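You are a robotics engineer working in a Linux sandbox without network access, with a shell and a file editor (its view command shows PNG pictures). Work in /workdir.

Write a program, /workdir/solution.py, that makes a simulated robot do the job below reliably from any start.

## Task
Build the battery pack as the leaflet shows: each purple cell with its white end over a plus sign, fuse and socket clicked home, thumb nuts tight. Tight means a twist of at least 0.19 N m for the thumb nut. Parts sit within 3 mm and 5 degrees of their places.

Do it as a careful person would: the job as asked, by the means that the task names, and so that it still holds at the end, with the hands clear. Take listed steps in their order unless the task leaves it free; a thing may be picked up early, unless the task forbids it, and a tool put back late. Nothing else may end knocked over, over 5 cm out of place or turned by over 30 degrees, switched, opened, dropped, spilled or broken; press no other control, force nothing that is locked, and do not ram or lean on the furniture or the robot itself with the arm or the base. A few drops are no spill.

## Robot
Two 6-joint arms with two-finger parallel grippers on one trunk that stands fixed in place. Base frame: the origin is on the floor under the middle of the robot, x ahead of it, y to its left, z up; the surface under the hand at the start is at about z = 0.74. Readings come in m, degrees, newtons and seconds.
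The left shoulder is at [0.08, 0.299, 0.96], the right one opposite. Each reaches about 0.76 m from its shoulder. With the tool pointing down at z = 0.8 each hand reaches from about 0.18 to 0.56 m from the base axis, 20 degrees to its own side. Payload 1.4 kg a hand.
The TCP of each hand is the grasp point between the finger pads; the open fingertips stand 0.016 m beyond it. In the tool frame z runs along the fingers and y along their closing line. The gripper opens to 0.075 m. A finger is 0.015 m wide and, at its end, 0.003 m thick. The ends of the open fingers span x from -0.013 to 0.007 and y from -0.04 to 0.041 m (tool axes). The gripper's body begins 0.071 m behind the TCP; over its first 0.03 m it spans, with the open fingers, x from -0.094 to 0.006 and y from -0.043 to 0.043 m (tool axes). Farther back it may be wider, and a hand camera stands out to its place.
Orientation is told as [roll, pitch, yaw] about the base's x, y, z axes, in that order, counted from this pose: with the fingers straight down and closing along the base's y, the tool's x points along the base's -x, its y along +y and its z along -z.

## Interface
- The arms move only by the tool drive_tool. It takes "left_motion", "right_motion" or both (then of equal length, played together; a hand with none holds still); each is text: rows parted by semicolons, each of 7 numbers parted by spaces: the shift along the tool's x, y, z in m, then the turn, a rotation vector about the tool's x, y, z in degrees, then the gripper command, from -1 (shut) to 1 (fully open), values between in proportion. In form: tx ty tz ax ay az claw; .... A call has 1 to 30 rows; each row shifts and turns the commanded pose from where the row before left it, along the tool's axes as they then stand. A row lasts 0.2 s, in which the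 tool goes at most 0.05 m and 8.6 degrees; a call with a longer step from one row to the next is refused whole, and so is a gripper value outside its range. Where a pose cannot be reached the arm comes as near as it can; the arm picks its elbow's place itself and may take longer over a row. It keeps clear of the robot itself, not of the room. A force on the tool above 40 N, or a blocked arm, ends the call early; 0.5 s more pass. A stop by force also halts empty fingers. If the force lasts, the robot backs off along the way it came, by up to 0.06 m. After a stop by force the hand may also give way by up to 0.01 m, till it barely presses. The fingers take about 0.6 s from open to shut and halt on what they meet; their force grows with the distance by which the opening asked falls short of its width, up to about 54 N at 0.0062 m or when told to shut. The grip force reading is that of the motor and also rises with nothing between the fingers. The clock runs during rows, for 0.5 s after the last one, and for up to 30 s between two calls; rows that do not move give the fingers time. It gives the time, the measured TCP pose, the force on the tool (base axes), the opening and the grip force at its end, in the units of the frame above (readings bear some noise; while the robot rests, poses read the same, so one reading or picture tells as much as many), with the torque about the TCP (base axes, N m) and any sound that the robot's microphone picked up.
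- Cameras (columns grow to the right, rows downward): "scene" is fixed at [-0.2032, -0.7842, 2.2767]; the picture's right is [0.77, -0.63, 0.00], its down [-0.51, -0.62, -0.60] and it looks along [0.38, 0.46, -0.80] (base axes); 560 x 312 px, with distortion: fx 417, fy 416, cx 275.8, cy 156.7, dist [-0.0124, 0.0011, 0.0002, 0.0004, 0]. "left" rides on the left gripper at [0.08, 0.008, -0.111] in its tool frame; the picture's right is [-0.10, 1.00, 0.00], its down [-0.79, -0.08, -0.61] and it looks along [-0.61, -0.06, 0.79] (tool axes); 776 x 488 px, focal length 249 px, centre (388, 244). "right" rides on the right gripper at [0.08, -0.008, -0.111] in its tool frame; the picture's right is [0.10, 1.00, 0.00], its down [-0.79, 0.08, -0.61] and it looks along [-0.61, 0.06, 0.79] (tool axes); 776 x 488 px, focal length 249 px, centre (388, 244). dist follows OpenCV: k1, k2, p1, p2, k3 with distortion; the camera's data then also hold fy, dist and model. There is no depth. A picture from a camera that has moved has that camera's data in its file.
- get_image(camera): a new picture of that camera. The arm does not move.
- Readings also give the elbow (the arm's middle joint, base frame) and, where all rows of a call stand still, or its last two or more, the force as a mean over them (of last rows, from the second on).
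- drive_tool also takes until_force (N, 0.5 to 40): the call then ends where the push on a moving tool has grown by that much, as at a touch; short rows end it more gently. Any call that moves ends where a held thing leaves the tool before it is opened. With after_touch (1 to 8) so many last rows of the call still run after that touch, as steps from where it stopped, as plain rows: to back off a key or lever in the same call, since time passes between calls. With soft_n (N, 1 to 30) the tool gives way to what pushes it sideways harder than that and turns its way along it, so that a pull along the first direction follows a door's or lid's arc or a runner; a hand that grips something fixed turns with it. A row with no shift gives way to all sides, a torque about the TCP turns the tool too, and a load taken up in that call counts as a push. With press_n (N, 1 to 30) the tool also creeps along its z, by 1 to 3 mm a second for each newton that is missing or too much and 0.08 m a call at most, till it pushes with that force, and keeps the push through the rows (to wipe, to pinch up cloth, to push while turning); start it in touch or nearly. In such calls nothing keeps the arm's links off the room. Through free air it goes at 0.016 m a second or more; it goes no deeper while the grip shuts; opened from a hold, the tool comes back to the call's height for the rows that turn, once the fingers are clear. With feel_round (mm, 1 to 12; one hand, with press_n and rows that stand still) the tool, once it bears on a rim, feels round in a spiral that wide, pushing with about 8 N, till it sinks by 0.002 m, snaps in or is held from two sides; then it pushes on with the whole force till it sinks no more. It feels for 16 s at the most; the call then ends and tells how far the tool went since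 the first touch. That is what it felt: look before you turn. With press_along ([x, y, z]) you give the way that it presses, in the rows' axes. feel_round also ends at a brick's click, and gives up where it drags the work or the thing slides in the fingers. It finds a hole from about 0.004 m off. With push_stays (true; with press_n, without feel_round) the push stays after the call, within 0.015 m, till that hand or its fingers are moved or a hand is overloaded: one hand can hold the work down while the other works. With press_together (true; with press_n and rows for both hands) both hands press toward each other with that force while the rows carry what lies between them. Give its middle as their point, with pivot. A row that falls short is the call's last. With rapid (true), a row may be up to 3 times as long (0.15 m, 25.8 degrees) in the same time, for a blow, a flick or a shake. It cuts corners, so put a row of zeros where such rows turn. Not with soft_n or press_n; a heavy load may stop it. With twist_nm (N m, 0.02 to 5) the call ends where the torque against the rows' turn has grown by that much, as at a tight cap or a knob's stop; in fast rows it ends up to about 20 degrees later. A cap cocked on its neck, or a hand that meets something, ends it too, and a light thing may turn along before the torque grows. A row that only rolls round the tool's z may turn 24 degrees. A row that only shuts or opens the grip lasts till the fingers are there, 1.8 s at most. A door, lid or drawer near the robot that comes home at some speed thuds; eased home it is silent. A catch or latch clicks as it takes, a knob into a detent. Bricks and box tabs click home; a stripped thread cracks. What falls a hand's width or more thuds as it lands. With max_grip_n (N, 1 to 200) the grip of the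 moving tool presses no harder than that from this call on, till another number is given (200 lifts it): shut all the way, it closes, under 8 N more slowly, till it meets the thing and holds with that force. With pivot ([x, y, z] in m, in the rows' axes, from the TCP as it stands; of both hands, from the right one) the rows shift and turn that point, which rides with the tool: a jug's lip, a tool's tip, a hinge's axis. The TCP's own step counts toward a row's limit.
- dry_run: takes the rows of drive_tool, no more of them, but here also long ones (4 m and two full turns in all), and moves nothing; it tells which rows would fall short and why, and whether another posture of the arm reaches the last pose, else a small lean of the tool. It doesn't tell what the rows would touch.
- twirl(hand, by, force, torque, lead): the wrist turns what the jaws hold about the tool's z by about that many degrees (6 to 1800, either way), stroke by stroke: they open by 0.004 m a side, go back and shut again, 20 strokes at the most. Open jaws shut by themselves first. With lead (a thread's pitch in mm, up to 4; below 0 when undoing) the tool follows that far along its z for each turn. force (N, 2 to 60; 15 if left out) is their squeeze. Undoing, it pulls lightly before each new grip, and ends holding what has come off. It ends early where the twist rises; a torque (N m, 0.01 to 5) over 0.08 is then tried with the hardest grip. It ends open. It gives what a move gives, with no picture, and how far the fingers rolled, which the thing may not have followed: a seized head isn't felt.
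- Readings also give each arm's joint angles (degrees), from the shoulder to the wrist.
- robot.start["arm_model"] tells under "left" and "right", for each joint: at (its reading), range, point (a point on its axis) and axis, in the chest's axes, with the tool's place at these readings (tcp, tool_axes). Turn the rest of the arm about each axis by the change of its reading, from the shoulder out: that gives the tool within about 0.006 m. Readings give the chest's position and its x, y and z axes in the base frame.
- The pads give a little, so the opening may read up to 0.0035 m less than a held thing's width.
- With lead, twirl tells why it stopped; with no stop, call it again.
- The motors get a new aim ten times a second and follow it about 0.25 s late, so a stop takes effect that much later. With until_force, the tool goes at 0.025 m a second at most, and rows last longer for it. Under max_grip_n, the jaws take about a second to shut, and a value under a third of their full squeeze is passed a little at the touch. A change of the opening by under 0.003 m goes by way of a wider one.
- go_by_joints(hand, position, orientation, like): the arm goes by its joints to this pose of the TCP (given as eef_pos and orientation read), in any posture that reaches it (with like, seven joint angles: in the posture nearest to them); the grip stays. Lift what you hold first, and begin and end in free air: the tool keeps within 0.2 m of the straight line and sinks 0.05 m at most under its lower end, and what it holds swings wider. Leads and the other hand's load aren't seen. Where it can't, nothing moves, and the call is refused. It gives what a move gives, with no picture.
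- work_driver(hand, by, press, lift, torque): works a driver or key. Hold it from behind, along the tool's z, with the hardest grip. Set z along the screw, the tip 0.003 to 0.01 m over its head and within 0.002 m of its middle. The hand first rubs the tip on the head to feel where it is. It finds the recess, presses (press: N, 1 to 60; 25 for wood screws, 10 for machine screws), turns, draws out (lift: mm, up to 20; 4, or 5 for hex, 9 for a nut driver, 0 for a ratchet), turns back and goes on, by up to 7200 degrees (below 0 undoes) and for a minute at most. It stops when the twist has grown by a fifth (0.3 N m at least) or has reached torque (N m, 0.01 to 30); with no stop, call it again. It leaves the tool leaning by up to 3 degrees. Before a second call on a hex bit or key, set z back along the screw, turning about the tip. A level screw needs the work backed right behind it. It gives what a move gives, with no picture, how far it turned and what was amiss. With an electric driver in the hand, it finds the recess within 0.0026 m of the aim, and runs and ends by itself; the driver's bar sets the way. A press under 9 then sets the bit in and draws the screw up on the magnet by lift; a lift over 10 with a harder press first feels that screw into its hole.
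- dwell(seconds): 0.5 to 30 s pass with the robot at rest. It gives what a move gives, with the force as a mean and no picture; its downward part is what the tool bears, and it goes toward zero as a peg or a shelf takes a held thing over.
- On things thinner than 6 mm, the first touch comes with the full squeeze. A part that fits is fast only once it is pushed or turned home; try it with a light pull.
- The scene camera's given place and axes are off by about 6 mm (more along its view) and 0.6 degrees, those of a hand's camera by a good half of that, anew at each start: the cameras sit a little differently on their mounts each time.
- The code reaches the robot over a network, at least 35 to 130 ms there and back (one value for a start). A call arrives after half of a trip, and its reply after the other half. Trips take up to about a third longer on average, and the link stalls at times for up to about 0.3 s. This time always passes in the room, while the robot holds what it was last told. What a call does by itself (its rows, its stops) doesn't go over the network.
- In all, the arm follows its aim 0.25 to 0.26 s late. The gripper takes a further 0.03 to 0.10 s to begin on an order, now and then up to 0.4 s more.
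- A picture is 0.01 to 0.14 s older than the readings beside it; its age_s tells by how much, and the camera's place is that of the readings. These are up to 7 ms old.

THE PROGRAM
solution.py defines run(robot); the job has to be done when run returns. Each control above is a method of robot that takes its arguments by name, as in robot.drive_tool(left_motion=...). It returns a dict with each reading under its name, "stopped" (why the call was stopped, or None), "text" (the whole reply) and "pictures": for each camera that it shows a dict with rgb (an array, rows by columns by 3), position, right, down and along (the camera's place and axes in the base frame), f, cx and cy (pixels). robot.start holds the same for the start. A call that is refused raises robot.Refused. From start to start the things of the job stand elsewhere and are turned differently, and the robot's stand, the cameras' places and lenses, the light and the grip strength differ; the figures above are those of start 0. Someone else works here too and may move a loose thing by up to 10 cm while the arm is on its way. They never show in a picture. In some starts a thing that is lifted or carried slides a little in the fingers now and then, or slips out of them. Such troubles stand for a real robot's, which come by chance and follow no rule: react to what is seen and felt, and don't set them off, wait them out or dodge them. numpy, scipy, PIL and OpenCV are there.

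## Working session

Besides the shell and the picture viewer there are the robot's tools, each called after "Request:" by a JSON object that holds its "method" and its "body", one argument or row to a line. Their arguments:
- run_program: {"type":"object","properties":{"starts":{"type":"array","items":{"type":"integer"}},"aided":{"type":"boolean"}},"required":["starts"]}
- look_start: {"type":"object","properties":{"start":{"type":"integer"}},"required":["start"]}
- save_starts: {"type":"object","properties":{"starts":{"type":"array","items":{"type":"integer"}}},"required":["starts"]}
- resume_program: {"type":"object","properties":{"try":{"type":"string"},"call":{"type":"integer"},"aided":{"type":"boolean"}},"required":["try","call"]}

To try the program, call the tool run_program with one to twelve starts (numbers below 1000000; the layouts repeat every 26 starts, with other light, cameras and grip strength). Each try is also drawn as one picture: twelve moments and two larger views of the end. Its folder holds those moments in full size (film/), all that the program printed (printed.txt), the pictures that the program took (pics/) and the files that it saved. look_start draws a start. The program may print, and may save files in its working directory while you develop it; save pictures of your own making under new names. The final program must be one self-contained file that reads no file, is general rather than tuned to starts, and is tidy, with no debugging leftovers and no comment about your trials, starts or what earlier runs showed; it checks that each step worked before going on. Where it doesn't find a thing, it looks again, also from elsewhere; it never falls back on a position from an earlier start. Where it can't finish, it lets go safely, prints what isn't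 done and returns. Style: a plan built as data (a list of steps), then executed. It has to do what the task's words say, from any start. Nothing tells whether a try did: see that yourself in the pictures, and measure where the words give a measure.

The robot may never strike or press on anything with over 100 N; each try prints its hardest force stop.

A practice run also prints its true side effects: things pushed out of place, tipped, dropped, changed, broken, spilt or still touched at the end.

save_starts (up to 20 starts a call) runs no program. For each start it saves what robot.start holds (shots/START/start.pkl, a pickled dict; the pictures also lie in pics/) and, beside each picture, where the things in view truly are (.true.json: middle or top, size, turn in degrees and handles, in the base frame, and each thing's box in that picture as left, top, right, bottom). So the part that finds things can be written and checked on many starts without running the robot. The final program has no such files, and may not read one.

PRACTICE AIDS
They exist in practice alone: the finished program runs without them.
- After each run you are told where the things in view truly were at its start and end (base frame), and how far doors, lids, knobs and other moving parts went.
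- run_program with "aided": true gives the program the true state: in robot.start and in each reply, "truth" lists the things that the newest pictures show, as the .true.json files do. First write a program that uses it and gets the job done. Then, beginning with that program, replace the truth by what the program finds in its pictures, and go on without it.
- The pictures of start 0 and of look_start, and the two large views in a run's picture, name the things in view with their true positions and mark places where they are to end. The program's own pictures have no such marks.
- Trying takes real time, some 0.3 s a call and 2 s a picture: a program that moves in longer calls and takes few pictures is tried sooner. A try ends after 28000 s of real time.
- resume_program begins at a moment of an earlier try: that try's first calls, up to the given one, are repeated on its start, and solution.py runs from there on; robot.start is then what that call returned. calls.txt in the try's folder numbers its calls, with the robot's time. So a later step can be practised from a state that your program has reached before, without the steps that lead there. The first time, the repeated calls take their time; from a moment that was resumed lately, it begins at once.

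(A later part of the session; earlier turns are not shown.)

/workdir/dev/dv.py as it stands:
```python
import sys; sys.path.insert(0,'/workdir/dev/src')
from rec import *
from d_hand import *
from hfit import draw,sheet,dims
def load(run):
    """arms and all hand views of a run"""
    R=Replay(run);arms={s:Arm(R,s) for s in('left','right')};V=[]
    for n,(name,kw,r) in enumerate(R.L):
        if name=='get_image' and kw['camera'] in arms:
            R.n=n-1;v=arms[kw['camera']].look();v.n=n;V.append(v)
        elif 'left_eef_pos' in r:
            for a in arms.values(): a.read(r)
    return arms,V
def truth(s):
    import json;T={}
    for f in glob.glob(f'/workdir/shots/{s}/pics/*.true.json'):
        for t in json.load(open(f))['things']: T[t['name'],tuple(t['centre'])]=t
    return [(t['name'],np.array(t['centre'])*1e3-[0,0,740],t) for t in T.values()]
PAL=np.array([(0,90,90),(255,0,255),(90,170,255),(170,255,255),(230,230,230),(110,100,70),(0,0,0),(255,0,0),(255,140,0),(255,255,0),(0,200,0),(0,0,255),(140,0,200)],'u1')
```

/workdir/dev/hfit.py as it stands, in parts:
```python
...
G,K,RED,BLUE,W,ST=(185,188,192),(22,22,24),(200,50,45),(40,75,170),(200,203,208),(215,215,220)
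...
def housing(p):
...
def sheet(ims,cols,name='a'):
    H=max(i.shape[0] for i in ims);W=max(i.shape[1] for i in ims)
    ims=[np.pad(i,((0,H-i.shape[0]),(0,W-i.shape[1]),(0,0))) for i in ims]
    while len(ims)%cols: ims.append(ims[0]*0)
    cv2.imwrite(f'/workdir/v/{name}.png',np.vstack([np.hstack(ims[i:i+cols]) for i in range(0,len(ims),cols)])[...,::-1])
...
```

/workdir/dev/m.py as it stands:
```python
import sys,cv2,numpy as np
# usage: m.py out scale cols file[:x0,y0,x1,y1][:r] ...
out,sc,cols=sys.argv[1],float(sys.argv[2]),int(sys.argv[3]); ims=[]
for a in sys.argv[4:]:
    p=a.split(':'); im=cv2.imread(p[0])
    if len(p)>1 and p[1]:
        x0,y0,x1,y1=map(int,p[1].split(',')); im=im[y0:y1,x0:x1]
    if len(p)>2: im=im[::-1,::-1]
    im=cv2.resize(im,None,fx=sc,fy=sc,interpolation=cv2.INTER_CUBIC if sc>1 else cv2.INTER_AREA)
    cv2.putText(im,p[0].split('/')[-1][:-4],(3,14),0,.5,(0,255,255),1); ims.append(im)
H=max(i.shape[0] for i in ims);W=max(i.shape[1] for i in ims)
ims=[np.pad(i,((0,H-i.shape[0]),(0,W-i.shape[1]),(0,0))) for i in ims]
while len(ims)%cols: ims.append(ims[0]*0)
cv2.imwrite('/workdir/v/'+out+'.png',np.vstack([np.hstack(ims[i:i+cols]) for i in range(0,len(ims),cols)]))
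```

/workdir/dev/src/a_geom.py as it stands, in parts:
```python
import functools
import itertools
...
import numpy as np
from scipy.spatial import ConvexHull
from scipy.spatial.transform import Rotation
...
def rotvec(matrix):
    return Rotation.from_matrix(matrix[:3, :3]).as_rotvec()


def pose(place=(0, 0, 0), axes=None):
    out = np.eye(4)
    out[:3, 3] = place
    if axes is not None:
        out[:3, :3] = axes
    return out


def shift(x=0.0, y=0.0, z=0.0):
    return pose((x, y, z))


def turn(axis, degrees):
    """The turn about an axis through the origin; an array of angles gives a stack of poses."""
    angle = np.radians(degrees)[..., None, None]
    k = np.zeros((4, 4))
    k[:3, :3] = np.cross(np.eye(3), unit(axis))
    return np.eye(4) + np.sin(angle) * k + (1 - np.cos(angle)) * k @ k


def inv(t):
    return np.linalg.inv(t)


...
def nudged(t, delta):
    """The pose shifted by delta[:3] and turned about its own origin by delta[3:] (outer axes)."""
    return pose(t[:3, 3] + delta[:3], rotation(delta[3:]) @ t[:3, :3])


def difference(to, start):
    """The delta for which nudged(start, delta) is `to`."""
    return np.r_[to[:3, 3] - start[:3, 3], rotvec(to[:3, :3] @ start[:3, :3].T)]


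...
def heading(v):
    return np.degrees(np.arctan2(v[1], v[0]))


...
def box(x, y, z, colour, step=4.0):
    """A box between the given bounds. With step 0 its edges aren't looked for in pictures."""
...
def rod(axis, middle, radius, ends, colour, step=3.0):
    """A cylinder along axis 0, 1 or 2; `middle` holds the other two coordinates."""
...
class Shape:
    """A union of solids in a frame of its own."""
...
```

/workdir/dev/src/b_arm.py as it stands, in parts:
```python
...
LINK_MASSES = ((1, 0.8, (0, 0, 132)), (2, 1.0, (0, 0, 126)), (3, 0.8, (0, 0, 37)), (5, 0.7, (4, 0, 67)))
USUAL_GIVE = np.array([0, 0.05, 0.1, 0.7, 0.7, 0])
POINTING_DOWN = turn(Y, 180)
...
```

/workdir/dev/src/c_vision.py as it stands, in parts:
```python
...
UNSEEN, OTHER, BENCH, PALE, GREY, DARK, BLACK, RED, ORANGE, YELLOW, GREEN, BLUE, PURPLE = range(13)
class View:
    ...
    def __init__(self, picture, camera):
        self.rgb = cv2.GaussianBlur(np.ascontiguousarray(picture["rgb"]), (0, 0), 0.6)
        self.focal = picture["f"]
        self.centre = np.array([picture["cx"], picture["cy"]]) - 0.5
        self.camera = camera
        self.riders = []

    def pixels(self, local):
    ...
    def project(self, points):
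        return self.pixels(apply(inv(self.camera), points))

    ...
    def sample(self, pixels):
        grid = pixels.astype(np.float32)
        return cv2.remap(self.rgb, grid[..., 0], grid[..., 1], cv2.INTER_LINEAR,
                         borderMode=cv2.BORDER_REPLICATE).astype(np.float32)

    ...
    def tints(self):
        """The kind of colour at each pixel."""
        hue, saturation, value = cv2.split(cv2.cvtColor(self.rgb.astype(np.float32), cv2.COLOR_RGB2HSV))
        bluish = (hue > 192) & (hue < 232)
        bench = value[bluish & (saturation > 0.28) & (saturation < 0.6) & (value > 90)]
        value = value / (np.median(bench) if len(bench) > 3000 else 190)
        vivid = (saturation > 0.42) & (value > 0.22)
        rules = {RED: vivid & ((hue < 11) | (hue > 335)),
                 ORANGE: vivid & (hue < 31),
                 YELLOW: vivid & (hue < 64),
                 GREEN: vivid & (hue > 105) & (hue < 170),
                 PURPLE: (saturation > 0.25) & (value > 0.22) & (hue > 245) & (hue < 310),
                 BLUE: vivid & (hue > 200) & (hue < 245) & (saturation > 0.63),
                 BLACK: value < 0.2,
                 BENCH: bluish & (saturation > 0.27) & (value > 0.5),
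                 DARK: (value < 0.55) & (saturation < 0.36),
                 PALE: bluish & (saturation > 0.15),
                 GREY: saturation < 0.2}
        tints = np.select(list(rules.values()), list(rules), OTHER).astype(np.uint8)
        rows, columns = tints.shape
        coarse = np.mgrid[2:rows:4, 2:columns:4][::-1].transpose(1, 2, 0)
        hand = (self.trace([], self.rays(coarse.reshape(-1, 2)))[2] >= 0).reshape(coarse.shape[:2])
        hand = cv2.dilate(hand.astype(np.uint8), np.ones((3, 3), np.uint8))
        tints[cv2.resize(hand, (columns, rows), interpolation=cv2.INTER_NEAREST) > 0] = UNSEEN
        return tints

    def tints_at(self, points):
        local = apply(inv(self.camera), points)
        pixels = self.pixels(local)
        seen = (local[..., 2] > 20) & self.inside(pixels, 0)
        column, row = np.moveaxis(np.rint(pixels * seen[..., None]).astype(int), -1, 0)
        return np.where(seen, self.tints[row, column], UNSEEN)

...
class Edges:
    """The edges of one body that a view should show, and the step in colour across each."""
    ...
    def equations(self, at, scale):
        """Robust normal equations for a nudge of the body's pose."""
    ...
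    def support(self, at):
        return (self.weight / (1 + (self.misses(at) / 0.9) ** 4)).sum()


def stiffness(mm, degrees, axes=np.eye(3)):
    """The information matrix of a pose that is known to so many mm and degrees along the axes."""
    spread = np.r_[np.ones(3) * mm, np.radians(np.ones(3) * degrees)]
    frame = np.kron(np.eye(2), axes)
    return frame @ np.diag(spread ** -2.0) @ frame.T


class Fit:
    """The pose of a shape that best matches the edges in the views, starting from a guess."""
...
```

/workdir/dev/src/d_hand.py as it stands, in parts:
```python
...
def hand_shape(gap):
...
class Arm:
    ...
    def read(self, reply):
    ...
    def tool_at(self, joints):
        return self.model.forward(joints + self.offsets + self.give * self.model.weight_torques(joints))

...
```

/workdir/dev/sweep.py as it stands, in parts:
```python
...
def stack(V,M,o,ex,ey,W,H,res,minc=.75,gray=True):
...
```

View /workdir/v/a.png

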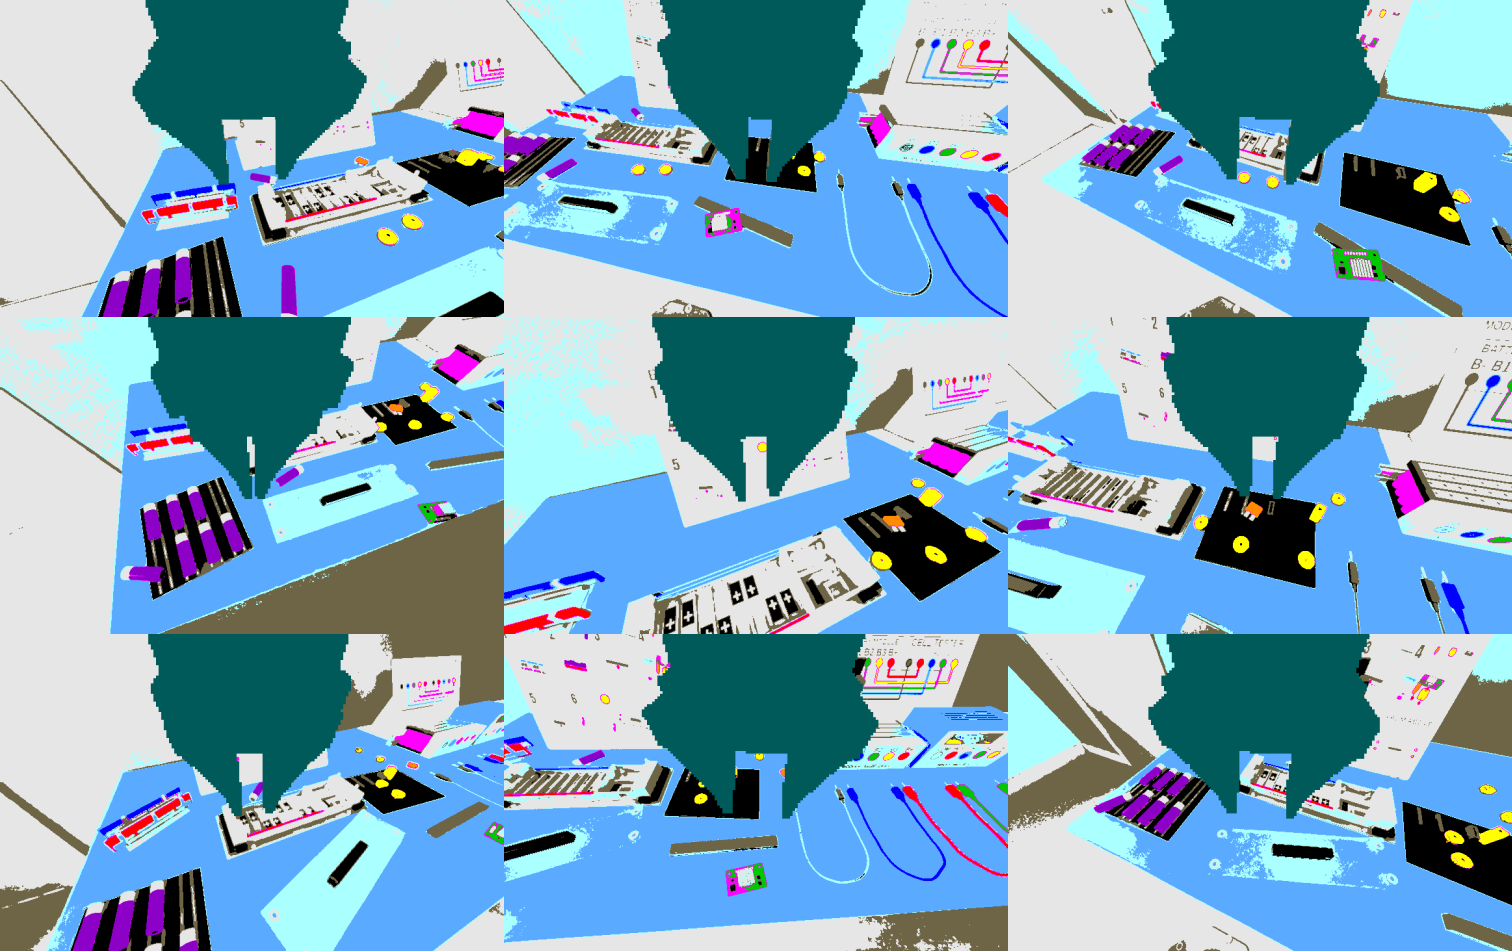

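```bash
cd /workdir/dev; python3 - <<'E'
s=open('src/c_vision.py').read()
s=s.replace("GREEN: vivid & (hue > 105) & (hue < 170),","GREEN: (saturation > 0.25) & (value > 0.2) & (hue > 108) & (hue < 175),")
s+='''

class Overhead:
    """The views merged into maps of a patch of the bench, as if seen from straight above."""

    def __init__(self, views, low, high, step=2.0):
        self.views, self.low, self.step = views, np.array(low[:2], float), step
        self.x, self.y = (np.arange(a, b, step, dtype=np.float32) for a, b in zip(low, high))
        self.layers, self.shares = {}, {}

    def layer(self, view, height):
        """The view's tint at each cell of the level plane at that height."""
        seen = inv(view.camera) @ shift(*self.low, height)
        plane = seen[:3, [1, 0, 3]] * [self.step, self.step, 1]
        lens = np.array([[view.focal, 0, view.centre[0]], [0, view.focal, view.centre[1]], [0, 0, 1]])
        return cv2.warpPerspective(view.tints, lens @ plane, (len(self.y), len(self.x)),
                                   flags=cv2.WARP_INVERSE_MAP | cv2.INTER_NEAREST)

    def share(self, tints, height):
        """At each cell, the share of the views that show one of the tints; near views count more."""
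        if (tints, height) not in self.shares:
            if height not in self.layers:
                self.layers[height] = [self.layer(view, height) for view in self.views]
            table = np.isin(np.arange(256), tints).astype(np.uint8)
            votes, total = np.zeros((2, len(self.x), len(self.y)), np.float32)
            for view, layer in zip(self.views, self.layers[height]):
                x, y, z = view.camera[:3, 3].astype(np.float32)
                nearness = np.float32(1e4) / ((self.x[:, None] - x) ** 2 + (self.y - y) ** 2 + z * z)
                weight = nearness * nearness * (layer != UNSEEN)
                votes += weight * cv2.LUT(layer, table)
                total += weight
            self.shares[tints, height] = votes / (total + np.float32(1e-4))
        return self.shares[tints, height]

    def cells(self, points):
        index = np.rint((points[..., :2] - self.low) / self.step).astype(int)
        return np.clip(index[..., 0], 0, len(self.x) - 1), np.clip(index[..., 1], 0, len(self.y) - 1)

    def search(self, pattern, yaws, count, apart):
        """The best matches of a pattern, as (score, level pose on the bench), `apart` mm from each other.

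        A pattern lists (weight, tints, height, points); its first entry tells where to try it."""
        maps = [self.share(tints, height) for _, tints, height, _ in pattern]
        anchor = pattern[0][3].mean(0)
        near = cv2.blur(maps[0], (7, 7))[::2, ::2]
        spots = np.argwhere(near > 0.25 * min(near.max(), 0.8) + 0.01) * 2 * self.step + self.low
        if not len(spots):
            return []
        scores = np.zeros((len(yaws), len(spots)))
        for k, yaw in enumerate(yaws):
            axes = turn(Z, yaw)[:2, :2]
            for shares, (weight, _, _, points) in zip(maps, pattern):
                scores[k] += weight * shares[self.cells(spots[:, None] + (points - anchor) @ axes.T)].mean(1)
        scores /= sum(max(entry[0], 0) for entry in pattern)
        best, matches = scores.max(0), []
        while len(matches) < count and best.max() > 0:
            i = best.argmax()
            matches.append((best[i], shift(*spots[i]) @ turn(Z, yaws[scores[:, i].argmax()]) @ shift(*-anchor)))
            best[np.linalg.norm(spots - spots[i], axis=1) < apart] = 0
        return matches


def grid(*axes):
    """All points that combine the given coordinates."""
    return np.array(list(itertools.product(*map(np.atleast_1d, axes))), float)
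'''
open('src/c_vision.py','w').write(s)
s=open('src/a_geom.py').read()
s=s.replace("Rotation.from_matrix(matrix[:3, :3]).as_rotvec()","Rotation.from_matrix(matrix[..., :3, :3]).as_rotvec()")
s=s.replace("return np.r_[to[:3, 3] - start[:3, 3], rotvec(to[:3, :3] @ start[:3, :3].T)]","return np.concatenate([to[..., :3, 3] - start[..., :3, 3], rotvec(to @ inv(start))], -1)")
open('src/a_geom.py','w').write(s)
E
cat > src/e_parts.py <<'E'
from c_vision import *  # dev

# ---------------------------------------------------------------- the housing
# Its frame: the origin on the bench under its middle, x toward the blue wall, y toward the cell bay.

PLASTIC, INK, STEEL, WHITE = (185, 188, 192), (22, 22, 24), (215, 215, 220), (225, 226, 228)
RED_PAINT, BLUE_PAINT = (200, 50, 45), (40, 75, 170)
FLOOR = 7.6
CELL_YS = 118.0 - 22.23 * np.arange(8)
PLUS_SIDES = (1, 1, -1, -1, 1, 1, -1, -1)
STUDS = grid((27.3, -27.3), (144.1, -144.1))


def housing_shape():
    solids = [box((-58.4, 58.4), (-176.1, 176.1), (0, 3.1), (150, 152, 155), 6),
              box((-40, 40), (-131, 130.8), (3.1, FLOOR), (140, 142, 146), 0),
              box((-43.1, 43.1), (139, 157.2), (3.1, 41.2), PLASTIC, 3),
              box((-43.1, 43.1), (-157.2, -131), (3.1, 41.2), PLASTIC, 3),
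              box((-43.1, 43.1), (130.8, 139), (3.1, 26.3), PLASTIC),
              box((-40, 40), (-54.8, -50.2), (FLOOR, 26.3), PLASTIC),
              box((-40, 40), (-58.5, -54.8), (FLOOR, 35.1), PLASTIC),
              box((0, 4.9), (-124.9, -64.8), (FLOOR, 19.4), PLASTIC),
              box((-36.5, -8), (-80, -69.4), (FLOOR, 20.4), INK, 2),
              box((-40, -19.6), (-91.7, -89.2), (FLOOR, 23.9), PLASTIC, 2),
              box((-40, -19.6), (-118.4, -115.9), (FLOOR, 23.9), PLASTIC, 2),
              box((-22.1, -19.6), (-118.4, -89.2), (FLOOR, 23.9), PLASTIC, 2)]
    for s, paint in ((1, BLUE_PAINT), (-1, RED_PAINT)):
        solids += [box((s * 40.9, s * 43.1), (-131, 130.8), (3.1, 29.7), PLASTIC, 5),
                   box((s * 39.6, s * 41), (-131, 130.8), (3.1, 28.2), PLASTIC, 0),
                   box((s * 40.9, s * 43.1), (-50.2, 130.8), (29.7, 29.8), paint, 5),
                   box((s * 10.9, s * 43.1), (130.8, 139), (26.3, 41.4), PLASTIC, 3),
                   box((s * 10.9, s * 39.9), (-54.8, -50.2), (26.3, 34.9), PLASTIC, 3),
                   box((-50, 50), (s * 157.8, s * 169.5), (3.1, 14.6), INK)]
        solids += [box((s * 43.5, s * 55.1), (t * 133.7, t * 157.8), (3.1, 14.6), INK) for t in (1, -1)]
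    solids += [rod(2, stud, 3, (41.2, 57.2), STEEL, 2) for stud in STUDS]
    solids += [rod(2, (30.9, y), 4.8, (FLOOR, 19.5), PLASTIC) for y in (-68.5, -120.8)]
    solids += [box((-32.2, 32.2), (y - 1.2, y + 1.2), (FLOOR, 17.1), PLASTIC, 5)
               for y in np.r_[CELL_YS + 11.11, CELL_YS[-1] - 11.11]]
    for y, s in zip(CELL_YS, PLUS_SIDES):
        solids += [box((s * 4.3, s * 31), (y - 7.8, y + 7.8), (FLOOR, FLOOR + 0.1), INK, 3),
                   box((s * 8.3, s * 18.9), (y - 1.3, y + 1.3), (FLOOR, FLOOR + 0.15), WHITE, 2.5),
                   box((s * 12.3, s * 14.9), (y - 5.3, y + 5.3), (FLOOR, FLOOR + 0.2), WHITE, 2.5)]
    return Shape(solids)


HOUSING = housing_shape()
HOUSING_PATTERN = (
    (2, (RED,), 30, grid(-42, np.arange(-46, 128, 8))),
    (-1, (RED,), 30, grid((-42, -54, -30), np.arange(-130, -55, 10))),
    (1, (GREY, PALE), 41, grid((-36, -12, 12, 36), (-150, -137, 143, 152))),
    (1, (BLACK, DARK), 14, np.vstack([grid(np.arange(-45, 46, 15), (-164, 164)), grid(-50, (-150, -140, 140, 150))])),
    (1, (BLACK, DARK), 8, np.array([(s * x, y) for y, s in zip(CELL_YS, PLUS_SIDES) for x in (22, 27)])),
    (-1, (BENCH,), 20, grid((-30, 0, 25), np.arange(-150, 151, 30))))
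E
cat > src/f_calib.py <<'E'
from d_hand import *  # dev
from e_parts import *  # dev

# ---------------------------------------------------------------- calibration

EDGE_NOISE = 1.0


def moved_to(information, origin, pivot):
    """The information of a nudge about `origin`, for a nudge about `pivot`."""
    lever = np.eye(6)
    lever[:3, 3:] = np.cross(origin - pivot, np.eye(3))
    return lever.T @ information @ lever


def measure_mount(arm, views):
    """Finds from the fingers' outlines how the camera sits on the hand; gives how well it is known."""
    prior = stiffness(3.5, 0.4)

    def finger_edges(mount, reach):
        found = []
        for view in views:
            bare = copy.copy(view)
            bare.camera, bare.riders = np.eye(4), []
            edges = Edges(bare, hand_shape(view.gap), inv(mount))
            edges.search(inv(mount), reach)
            found.append(edges)
        return found

    def settle(mount):
        for reach in (7, 4, 2.5, 1.5):
            found = finger_edges(mount, reach)
            for scale in (0.8 * reach, 0.5 * reach, 0.5 * reach):
                hand, told = inv(mount), arm.told_mount[:3, :3]
                terms = [edges.equations(hand, scale) for edges in found]
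                lever = np.eye(6)
                lever[:3, 3:] = np.cross(hand[:3, 3], np.eye(3))
                lever = -lever @ np.kron(np.eye(2), told.T)
                information = lever.T @ sum(t[0] for t in terms) @ lever / EDGE_NOISE ** 2 + prior
                pull = lever.T @ sum(t[1] for t in terms) / EDGE_NOISE ** 2 + prior @ difference(arm.told_mount, mount)
                mount = nudged(mount, np.linalg.solve(information, pull))
        return sum(edges.support(inv(mount)) for edges in found), mount, information

    starts = [arm.told_mount @ shift(x, y) for x, y in ((0, 0), (4, 0), (-4, 0), (0, 5), (0, -5))]
    _, arm.mount, information = max(map(settle, starts), key=lambda result: result[0])
    return information


class Calibration:
    """The housing's pose and each arm's errors, such that they explain all sightings of the housing."""

    WOBBLE = np.linalg.inv(stiffness(0.6, 0.1))

    def __init__(self, arms, mount_information, housing):
        self.arms, self.housing = arms, housing
        self.sightings = {arm: [] for arm in arms}
        self.first_housing, self.first_mounts = housing, {arm: arm.mount for arm in arms}
        blocks = [stiffness(np.array([50, 50, 4]), np.array([0.1, 0.1, 10]))]
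        for arm in arms:
            blocks += [np.diag(OFFSET_SPREAD ** -2.0), np.diag(GIVE_SPREAD ** -2.0), mount_information[arm]]
        self.prior = block_diag(*blocks)
        self.values = np.zeros(len(self.prior))

    def adopt(self, values):
        self.housing = nudged(self.first_housing, values[:6])
        for arm, own in zip(self.arms, values[6:].reshape(-1, 3, 6)):
            arm.offsets, arm.give = own[0], USUAL_GIVE + own[1]
            arm.mount = nudged(self.first_mounts[arm], own[2])

    def add(self, view, fit):
        information = moved_to(fit.information / EDGE_NOISE ** 2, fit.pose[:3, 3], view.camera[:3, 3])
        spread = np.linalg.inv(information + stiffness(100, 30)) + self.WOBBLE
        view.sighting = inv(fit.pose) @ view.camera, self.WOBBLE @ np.linalg.inv(spread)
        self.sightings[view.arm].append((view.joints, view.sighting[0], np.linalg.cholesky(np.linalg.inv(spread)).T))
        self.solve()

    def misses(self, arm):
        joints, cameras, roots = map(np.array, zip(*self.sightings[arm]))
        return np.einsum("nij,nj->ni", roots, difference(arm.tool_at(joints) @ arm.mount, self.housing @ cameras))

    def solve(self):
        for _ in range(2):
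            normal, pull = self.prior.copy(), -self.prior @ self.values
            for number, arm in enumerate(self.arms):
                if not self.sightings[arm]:
                    continue
                own = np.r_[0:6, 6 + 18 * number:24 + 18 * number]
                trials = []
                for change in np.vstack([np.eye(len(self.values))[own] * 1e-4, np.zeros(len(self.values))]):
                    self.adopt(self.values + change)
                    trials.append(self.misses(arm))
                miss = trials[-1]
                size = (miss ** 2).sum(1, keepdims=True)
                weight = 1 / np.sqrt(1 + size / max(15, 2 * np.median(size), size[-1, 0] * (len(size) < 4)))
                jacobian = ((np.array(trials[:-1]) - miss) * weight).reshape(len(own), -1) / 1e-4
                normal[np.ix_(own, own)] += jacobian @ jacobian.T
                pull[own] -= jacobian @ (miss * weight).ravel()
            self.values = self.values + np.linalg.solve(normal, pull)
            self.adopt(self.values)

    def situate(self, view):
        """Sets the view's camera pose from the calibration and from what the view itself shows of the housing."""
        view.arm.situate(view)
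        if view.sighting:
            camera, gain = view.sighting
            view.camera = nudged(view.camera, gain @ difference(self.housing @ camera, view.camera))
E
python3 - <<'E'
s=open('src/a_geom.py').read()
s=s.replace("import functools","import copy\nimport functools").replace("from scipy.spatial import C","from scipy.linalg import block_diag\nfrom scipy.spatial import C");open('src/a_geom.py','w').write(s)
s=open('src/b_arm.py').read()
s=s.replace("USUAL_GIVE = np.array([0, 0.05, 0.1, 0.7, 0.7, 0])","""OFFSET_SPREAD = np.array([1.0, 1.5, 1.5, 2, 2, 4])
USUAL_GIVE = np.array([0, 0.05, 0.1, 0.7, 0.7, 0])
GIVE_SPREAD = np.array([0.01, 0.06, 0.15, 0.4, 0.4, 0.3])""");open('src/b_arm.py','w').write(s)
s=open('src/c_vision.py').read()
s=s.replace("        self.riders = []\n","        self.riders, self.sighting = [], None\n");open('src/c_vision.py','w').write(s)
E
cat > t5.py <<'E'
from dv import *
from f_calib import *
def calibrate(arms,V,verbose=True):
    t=time.time();arms=list(arms.values())
    info={a:measure_mount(a,[v for v in V if v.arm is a][:6]) for a in arms}
    if verbose: print('mount',[difference(a.mount,a.told_mount)*[1,1,1,57,57,57] for a in arms],round(time.time()-t,1))
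    cal=None
    for a in arms:
        own=[v for v in V if v.arm is a];M=[]
        for v in own:
            a.situate(v);M+=[(s,h,v) for s,h in Overhead([v],(300,-420),(720,320)).search(HOUSING_PATTERN,np.arange(-20,21,2),1,0)]
        M.sort(key=lambda m:-m[0]);F=[(Fit([v],HOUSING,h,stiffness(12,3),reaches=(7,5,3,1.5)),v,s) for s,h,v in M[:3]]
        if verbose: print([(v.n,round(s,2),round(f.share,2),f.count,f.pose[:3,3].round()) for f,v,s in F],round(time.time()-t,1))
        f,v,_=max(F,key=lambda x:x[0].share*x[0].support)
        cal=cal or Calibration(arms,info,shift(*f.pose[:2,3])@turn(Z,heading(f.pose[:3,0])));cal.add(v,f)
    for rnd in range(2):
        for v in sorted(V,key=lambda v:min(np.abs(v.joints-s[0]).max() for s in cal.sightings[v.arm])):
            if v.sighting: continue
            cal.situate(v);f=Fit([v],HOUSING,cal.housing,stiffness(4,1),reaches=(5,3,1.5))
            if verbose: print('(%d %.2f %d)'%(v.n,f.share,f.count),end='')
            if f.share>.55 and f.support>120: cal.add(v,f)
    for v in V: cal.situate(v)
    print('\nH',cal.housing[:3,3],heading(cal.housing[:3,0]).round(2),round(time.time()-t,1))
    for a in arms: print(a.side,len(cal.sightings[a]),a.offsets,a.give,difference(a.mount,cal.first_mounts[a])*[1,1,1,57,57,57],np.sqrt((cal.misses(a)**2).mean()).round(2))
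    return cal
if __name__=='__main__':
    for run in sys.argv[1:]: calibrate(*load(run))
E
python3 t5.py 014_start0 014_start4 014_start5
```

```text
mount [array([-0.18,  2.27,  5.21, -0.37, -0.09, -0.05]), array([-0.16, -2.4 , -3.1 ,  0.22,  0.09,  0.12])] 0.8
[(10, np.float64(0.79), np.float64(0.8), 700, array([558.,  14., -10.])), (12, np.float64(0.78), np.float64(0.81), 700, array([559.,  16., -10.])), (6, np.float64(0.6), np.float64(0.78), 700, array([571.,   7.,   6.]))] 2.2
[(49, np.float64(0.79), np.float64(0.41), 700, array([565.,  11.,  -9.])), (47, np.float64(0.73), np.float64(0.76), 700, array([567.,   1., -14.])), (35, np.float64(0.69), np.float64(0.69), 700, array([578.,  19., -10.]))] 3.6
(45 0.76 578)(14 0.77 700)(10 0.80 700)(49 0.76 700)(37 0.69 700)(35 0.69 700)(8 0.78 392)(6 0.78 700)(39 0.68 700)(24 0.86 700)(4 0.77 700)(20 0.80 700)(16 0.82 59)(43 0.00 0)(22 0.81 700)(2 0.78 561)(18 0.84 242)(33 0.71 66)(31 0.74 343)(41 0.63 352)(29 0.73 656)(27 0.75 700)(33 0.71 66)(16 0.82 59)(43 0.00 0)
H [580.08  16.66  -8.38] -0.18 8.1
left 11 [-0.56  0.88 -1.25 -2.28 -1.52  2.03] [0.   0.05 0.1  0.28 0.86 0.  ] [ 0.2  -0.04  0.1  -0.01 -0.11 -0.01] 1.14
right 10 [-0.75  1.37 -0.9  -2.38 -1.86 -4.45] [0.   0.01 0.06 0.56 0.8  0.  ] [ 0.23  0.04  0.12  0.01 -0.12  0.01] 0.97
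mount [array([ 0.62,  2.29, -6.53, -0.11,  0.21, -0.07]), array([-1.06,  1.91,  6.38,  0.06,  0.16, -0.22])] 0.9
[(24, np.float64(0.67), np.float64(0.28), 700, array([ 592., -148.,   -9.])), (10, np.float64(0.62), np.float64(0.62), 700, array([ 585., -138.,    8.])), (22, np.float64(0.52), np.float64(0.35), 700, array([ 582., -126.,    5.]))] 2.4
[(35, np.float64(0.9), np.float64(0.8), 700, array([ 567., -125.,   -3.])), (37, np.float64(0.79), np.float64(0.81), 700, array([ 568., -130.,   -5.])), (47, np.float64(0.71), np.float64(0.83), 700, array([ 558., -137.,  -11.]))] 4.1
(45 0.50 700)(12 0.60 700)(49 0.81 700)(37 0.81 700)(8 0.60 136)(35 0.80 700)(6 0.57 502)(39 0.78 700)(14 0.58 700)(4 0.56 700)(16 0.54 262)(43 0.84 266)(20 0.71 80)(24 0.35 700)(2 0.54 630)(22 0.66 700)(18 0.00 0)(33 0.77 446)(31 0.80 700)(41 0.81 219)(29 0.76 700)(27 0.77 694)(45 0.81 700)(24 0.70 700)(8 0.60 139)(16 0.55 260)(2 0.54 627)(20 0.70 81)(18 0.00 0)
H [ 566.8  -120.35   -3.38] 1.83 9.2
left 8 [ 2.    1.07 -0.77  3.71  0.97  1.36] [0.   0.03 0.04 1.09 0.87 0.  ] [ 0.1  -0.02  0.03 -0.   -0.05 -0.01] 1.22
right 12 [ 1.65  0.78 -1.52  0.19  0.65 -3.35] [0.   0.02 0.07 0.37 0.9  0.  ] [ 0.24  0.02  0.13  0.01 -0.14  0.01] 1.32
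mount [array([-1.48,  0.64, -1.28,  0.08,  0.06,  0.06]), array([ 0.15, -0.83,  1.82,  0.43, -0.2 ,  0.06])] 0.8
[(20, np.float64(0.58), np.float64(0.76), 700, array([416.,   9.,  -3.])), (2, np.float64(0.46), np.float64(0.69), 700, array([420.,  24.,  -6.])), (18, np.float64(0.34), np.float64(0.15), 700, array([527., 293., -17.]))] 2.6
[(41, np.float64(0.68), np.float64(0.74), 700, array([445.,   3.,  -3.])), (47, np.float64(0.65), np.float64(0.88), 700, array([427.,  30.,  -0.])), (43, np.float64(0.4), np.float64(0.38), 700, array([410., -82.,   5.]))] 4.4
(45 0.85 700)(18 0.74 599)(49 0.85 376)(24 0.67 111)(37 0.83 700)(22 0.80 700)(35 0.75 106)(39 0.80 700)(14 0.77 700)(12 0.80 700)(43 0.55 588)(10 0.80 151)(16 0.69 557)(33 0.00 0)(31 0.64 18)(41 0.74 700)(29 0.78 289)(8 0.00 0)(6 0.74 284)(4 0.71 700)(27 0.65 599)(2 0.69 700)(31 0.65 18)(35 0.75 106)(24 0.68 111)(8 0.00 0)(33 0.00 0)
H [411.87  20.46  -2.67] 0.58 9.1
left 10 [ 0.72  0.53 -0.48  2.09 -0.19  0.36] [ 0.    0.02  0.05  0.77  0.81 -0.  ] [ 0.01 -0.04 -0.03 -0.01 -0.   -0.01] 1.13
right 9 [ 0.77  0.36 -0.34  0.86  0.24 -5.2 ] [0.   0.03 0.06 0.61 0.76 0.  ] [ 0.18 -0.    0.11 -0.   -0.1   0.  ] 2.44
```

```bash
cd /workdir/dev; cat >> dv.py <<'E'
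def mosaic(V,z=8,low=(130,-720),high=(800,520),step=1.0,power=3):
    x=np.arange(high[0],low[0],-step);y=np.arange(high[1],low[1],-step);P=np.stack([*np.meshgrid(x,y,indexing='ij'),np.full((len(x),len(y)),z)],-1).astype('f')
    S=np.zeros(P.shape);W=np.zeros(P.shape[:2])+1e-9
    for v in V:
        w=(v.tints_at(P)!=UNSEEN)*(1e5/((P-v.camera[:3,3])**2).sum(-1))**power;S+=w[...,None]*v.sample(v.project(P));W+=w
    im=(S/W[...,None]).astype('u1');return im,lambda p:(int(round((high[1]-p[1])/step)),int(round((high[0]-p[0])/step)))
E
python3 - <<'E'
from t5 import *
ims=[]
for s in(4,0):
    arms,V=load('014_start%d'%s);cal=calibrate(arms,V,False);im,px=mosaic(V,12)
    for n,c,t in truth(s): cv2.drawMarker(im,px(c),(0,255,0),cv2.MARKER_CROSS,9)
    ims.append(im[40:-90])
sheet(ims,1)
E
```

```text
H [ 566.8  -120.35   -3.38] 1.83 10.8
left 8 [ 2.    1.07 -0.77  3.71  0.97  1.36] [0.   0.03 0.04 1.09 0.87 0.  ] [ 0.1  -0.02  0.03 -0.   -0.05 -0.01] 1.22
right 12 [ 1.65  0.78 -1.52  0.19  0.65 -3.35] [0.   0.02 0.07 0.37 0.9  0.  ] [ 0.24  0.02  0.13  0.01 -0.14  0.01] 1.32

H [580.08  16.66  -8.38] -0.18 7.1
left 11 [-0.56  0.88 -1.25 -2.28 -1.52  2.03] [0.   0.05 0.1  0.28 0.86 0.  ] [ 0.2  -0.04  0.1  -0.01 -0.11 -0.01] 1.14
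right 10 [-0.75  1.37 -0.9  -2.38 -1.86 -4.45] [0.   0.01 0.06 0.56 0.8  0.  ] [ 0.23  0.04  0.12  0.01 -0.12  0.01] 0.97
```

View /workdir/v/a.png

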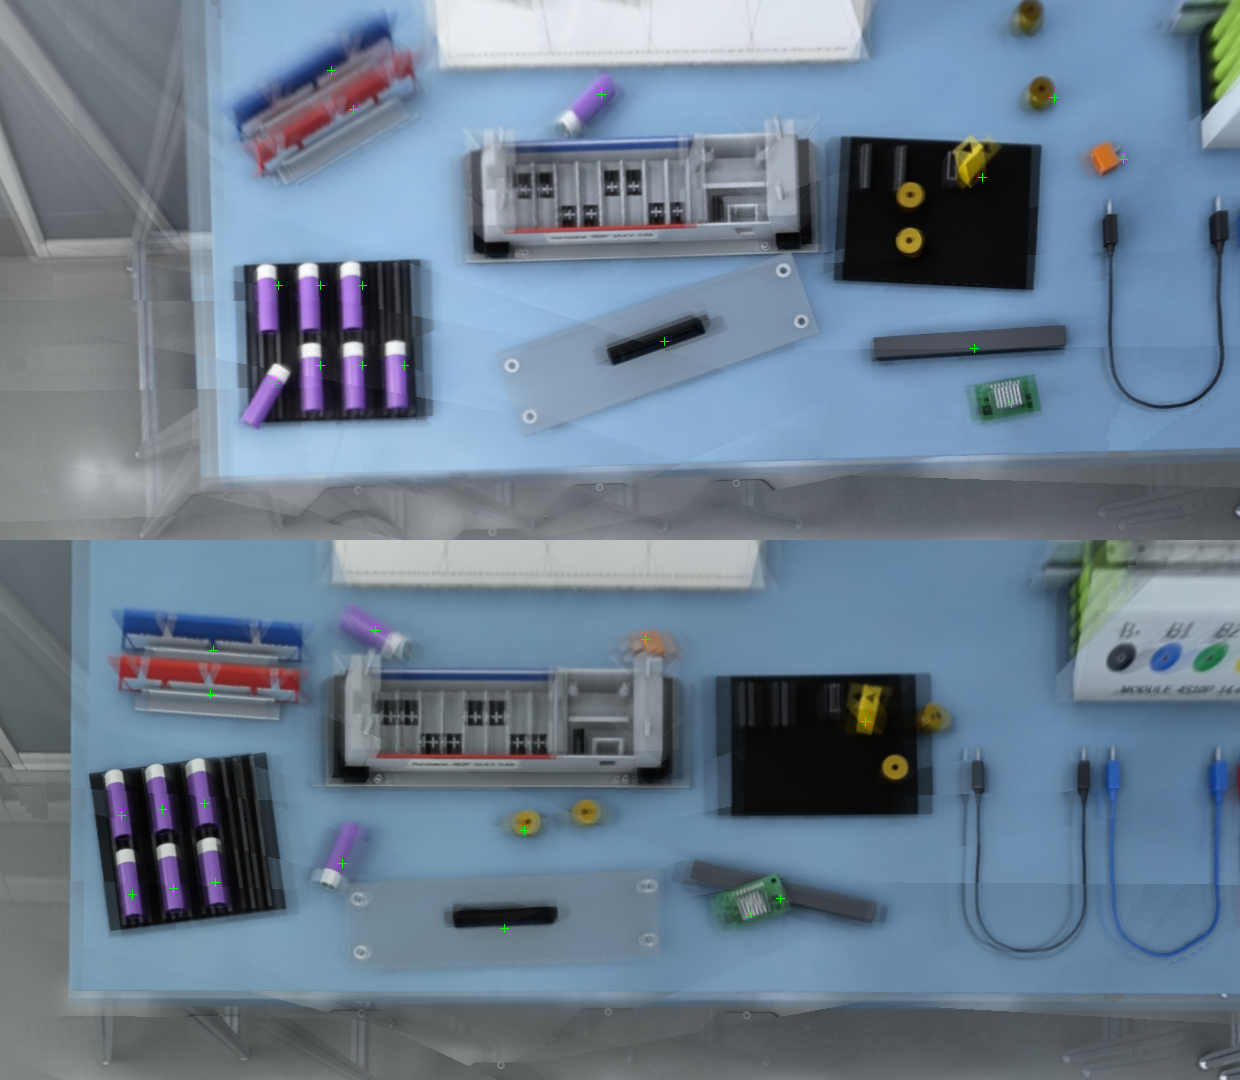

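```bash
cd /workdir/runs; python3 ../dev/m.py a 0.5 4 $(ls 006_start5/pics/*right.png | tail -n +2 | head -16 | sed 's/$/:100,0,676,260:r/') ; python3 ../dev/m.py a 2.2 3 008_start0/pics/012_left.png:0,0,520,190:r 008_start0/pics/006_left.png:100,0,520,190:r  >/dev/null; python3 ../dev/m.py a 2 1 008_start0/pics/012_left.png:0,0,560,200:r 008_start0/pics/006_left.png:60,0,620,200:r 008_start0/pics/053_left.png:160,0,720,200:r
```

```text
(no output)
```

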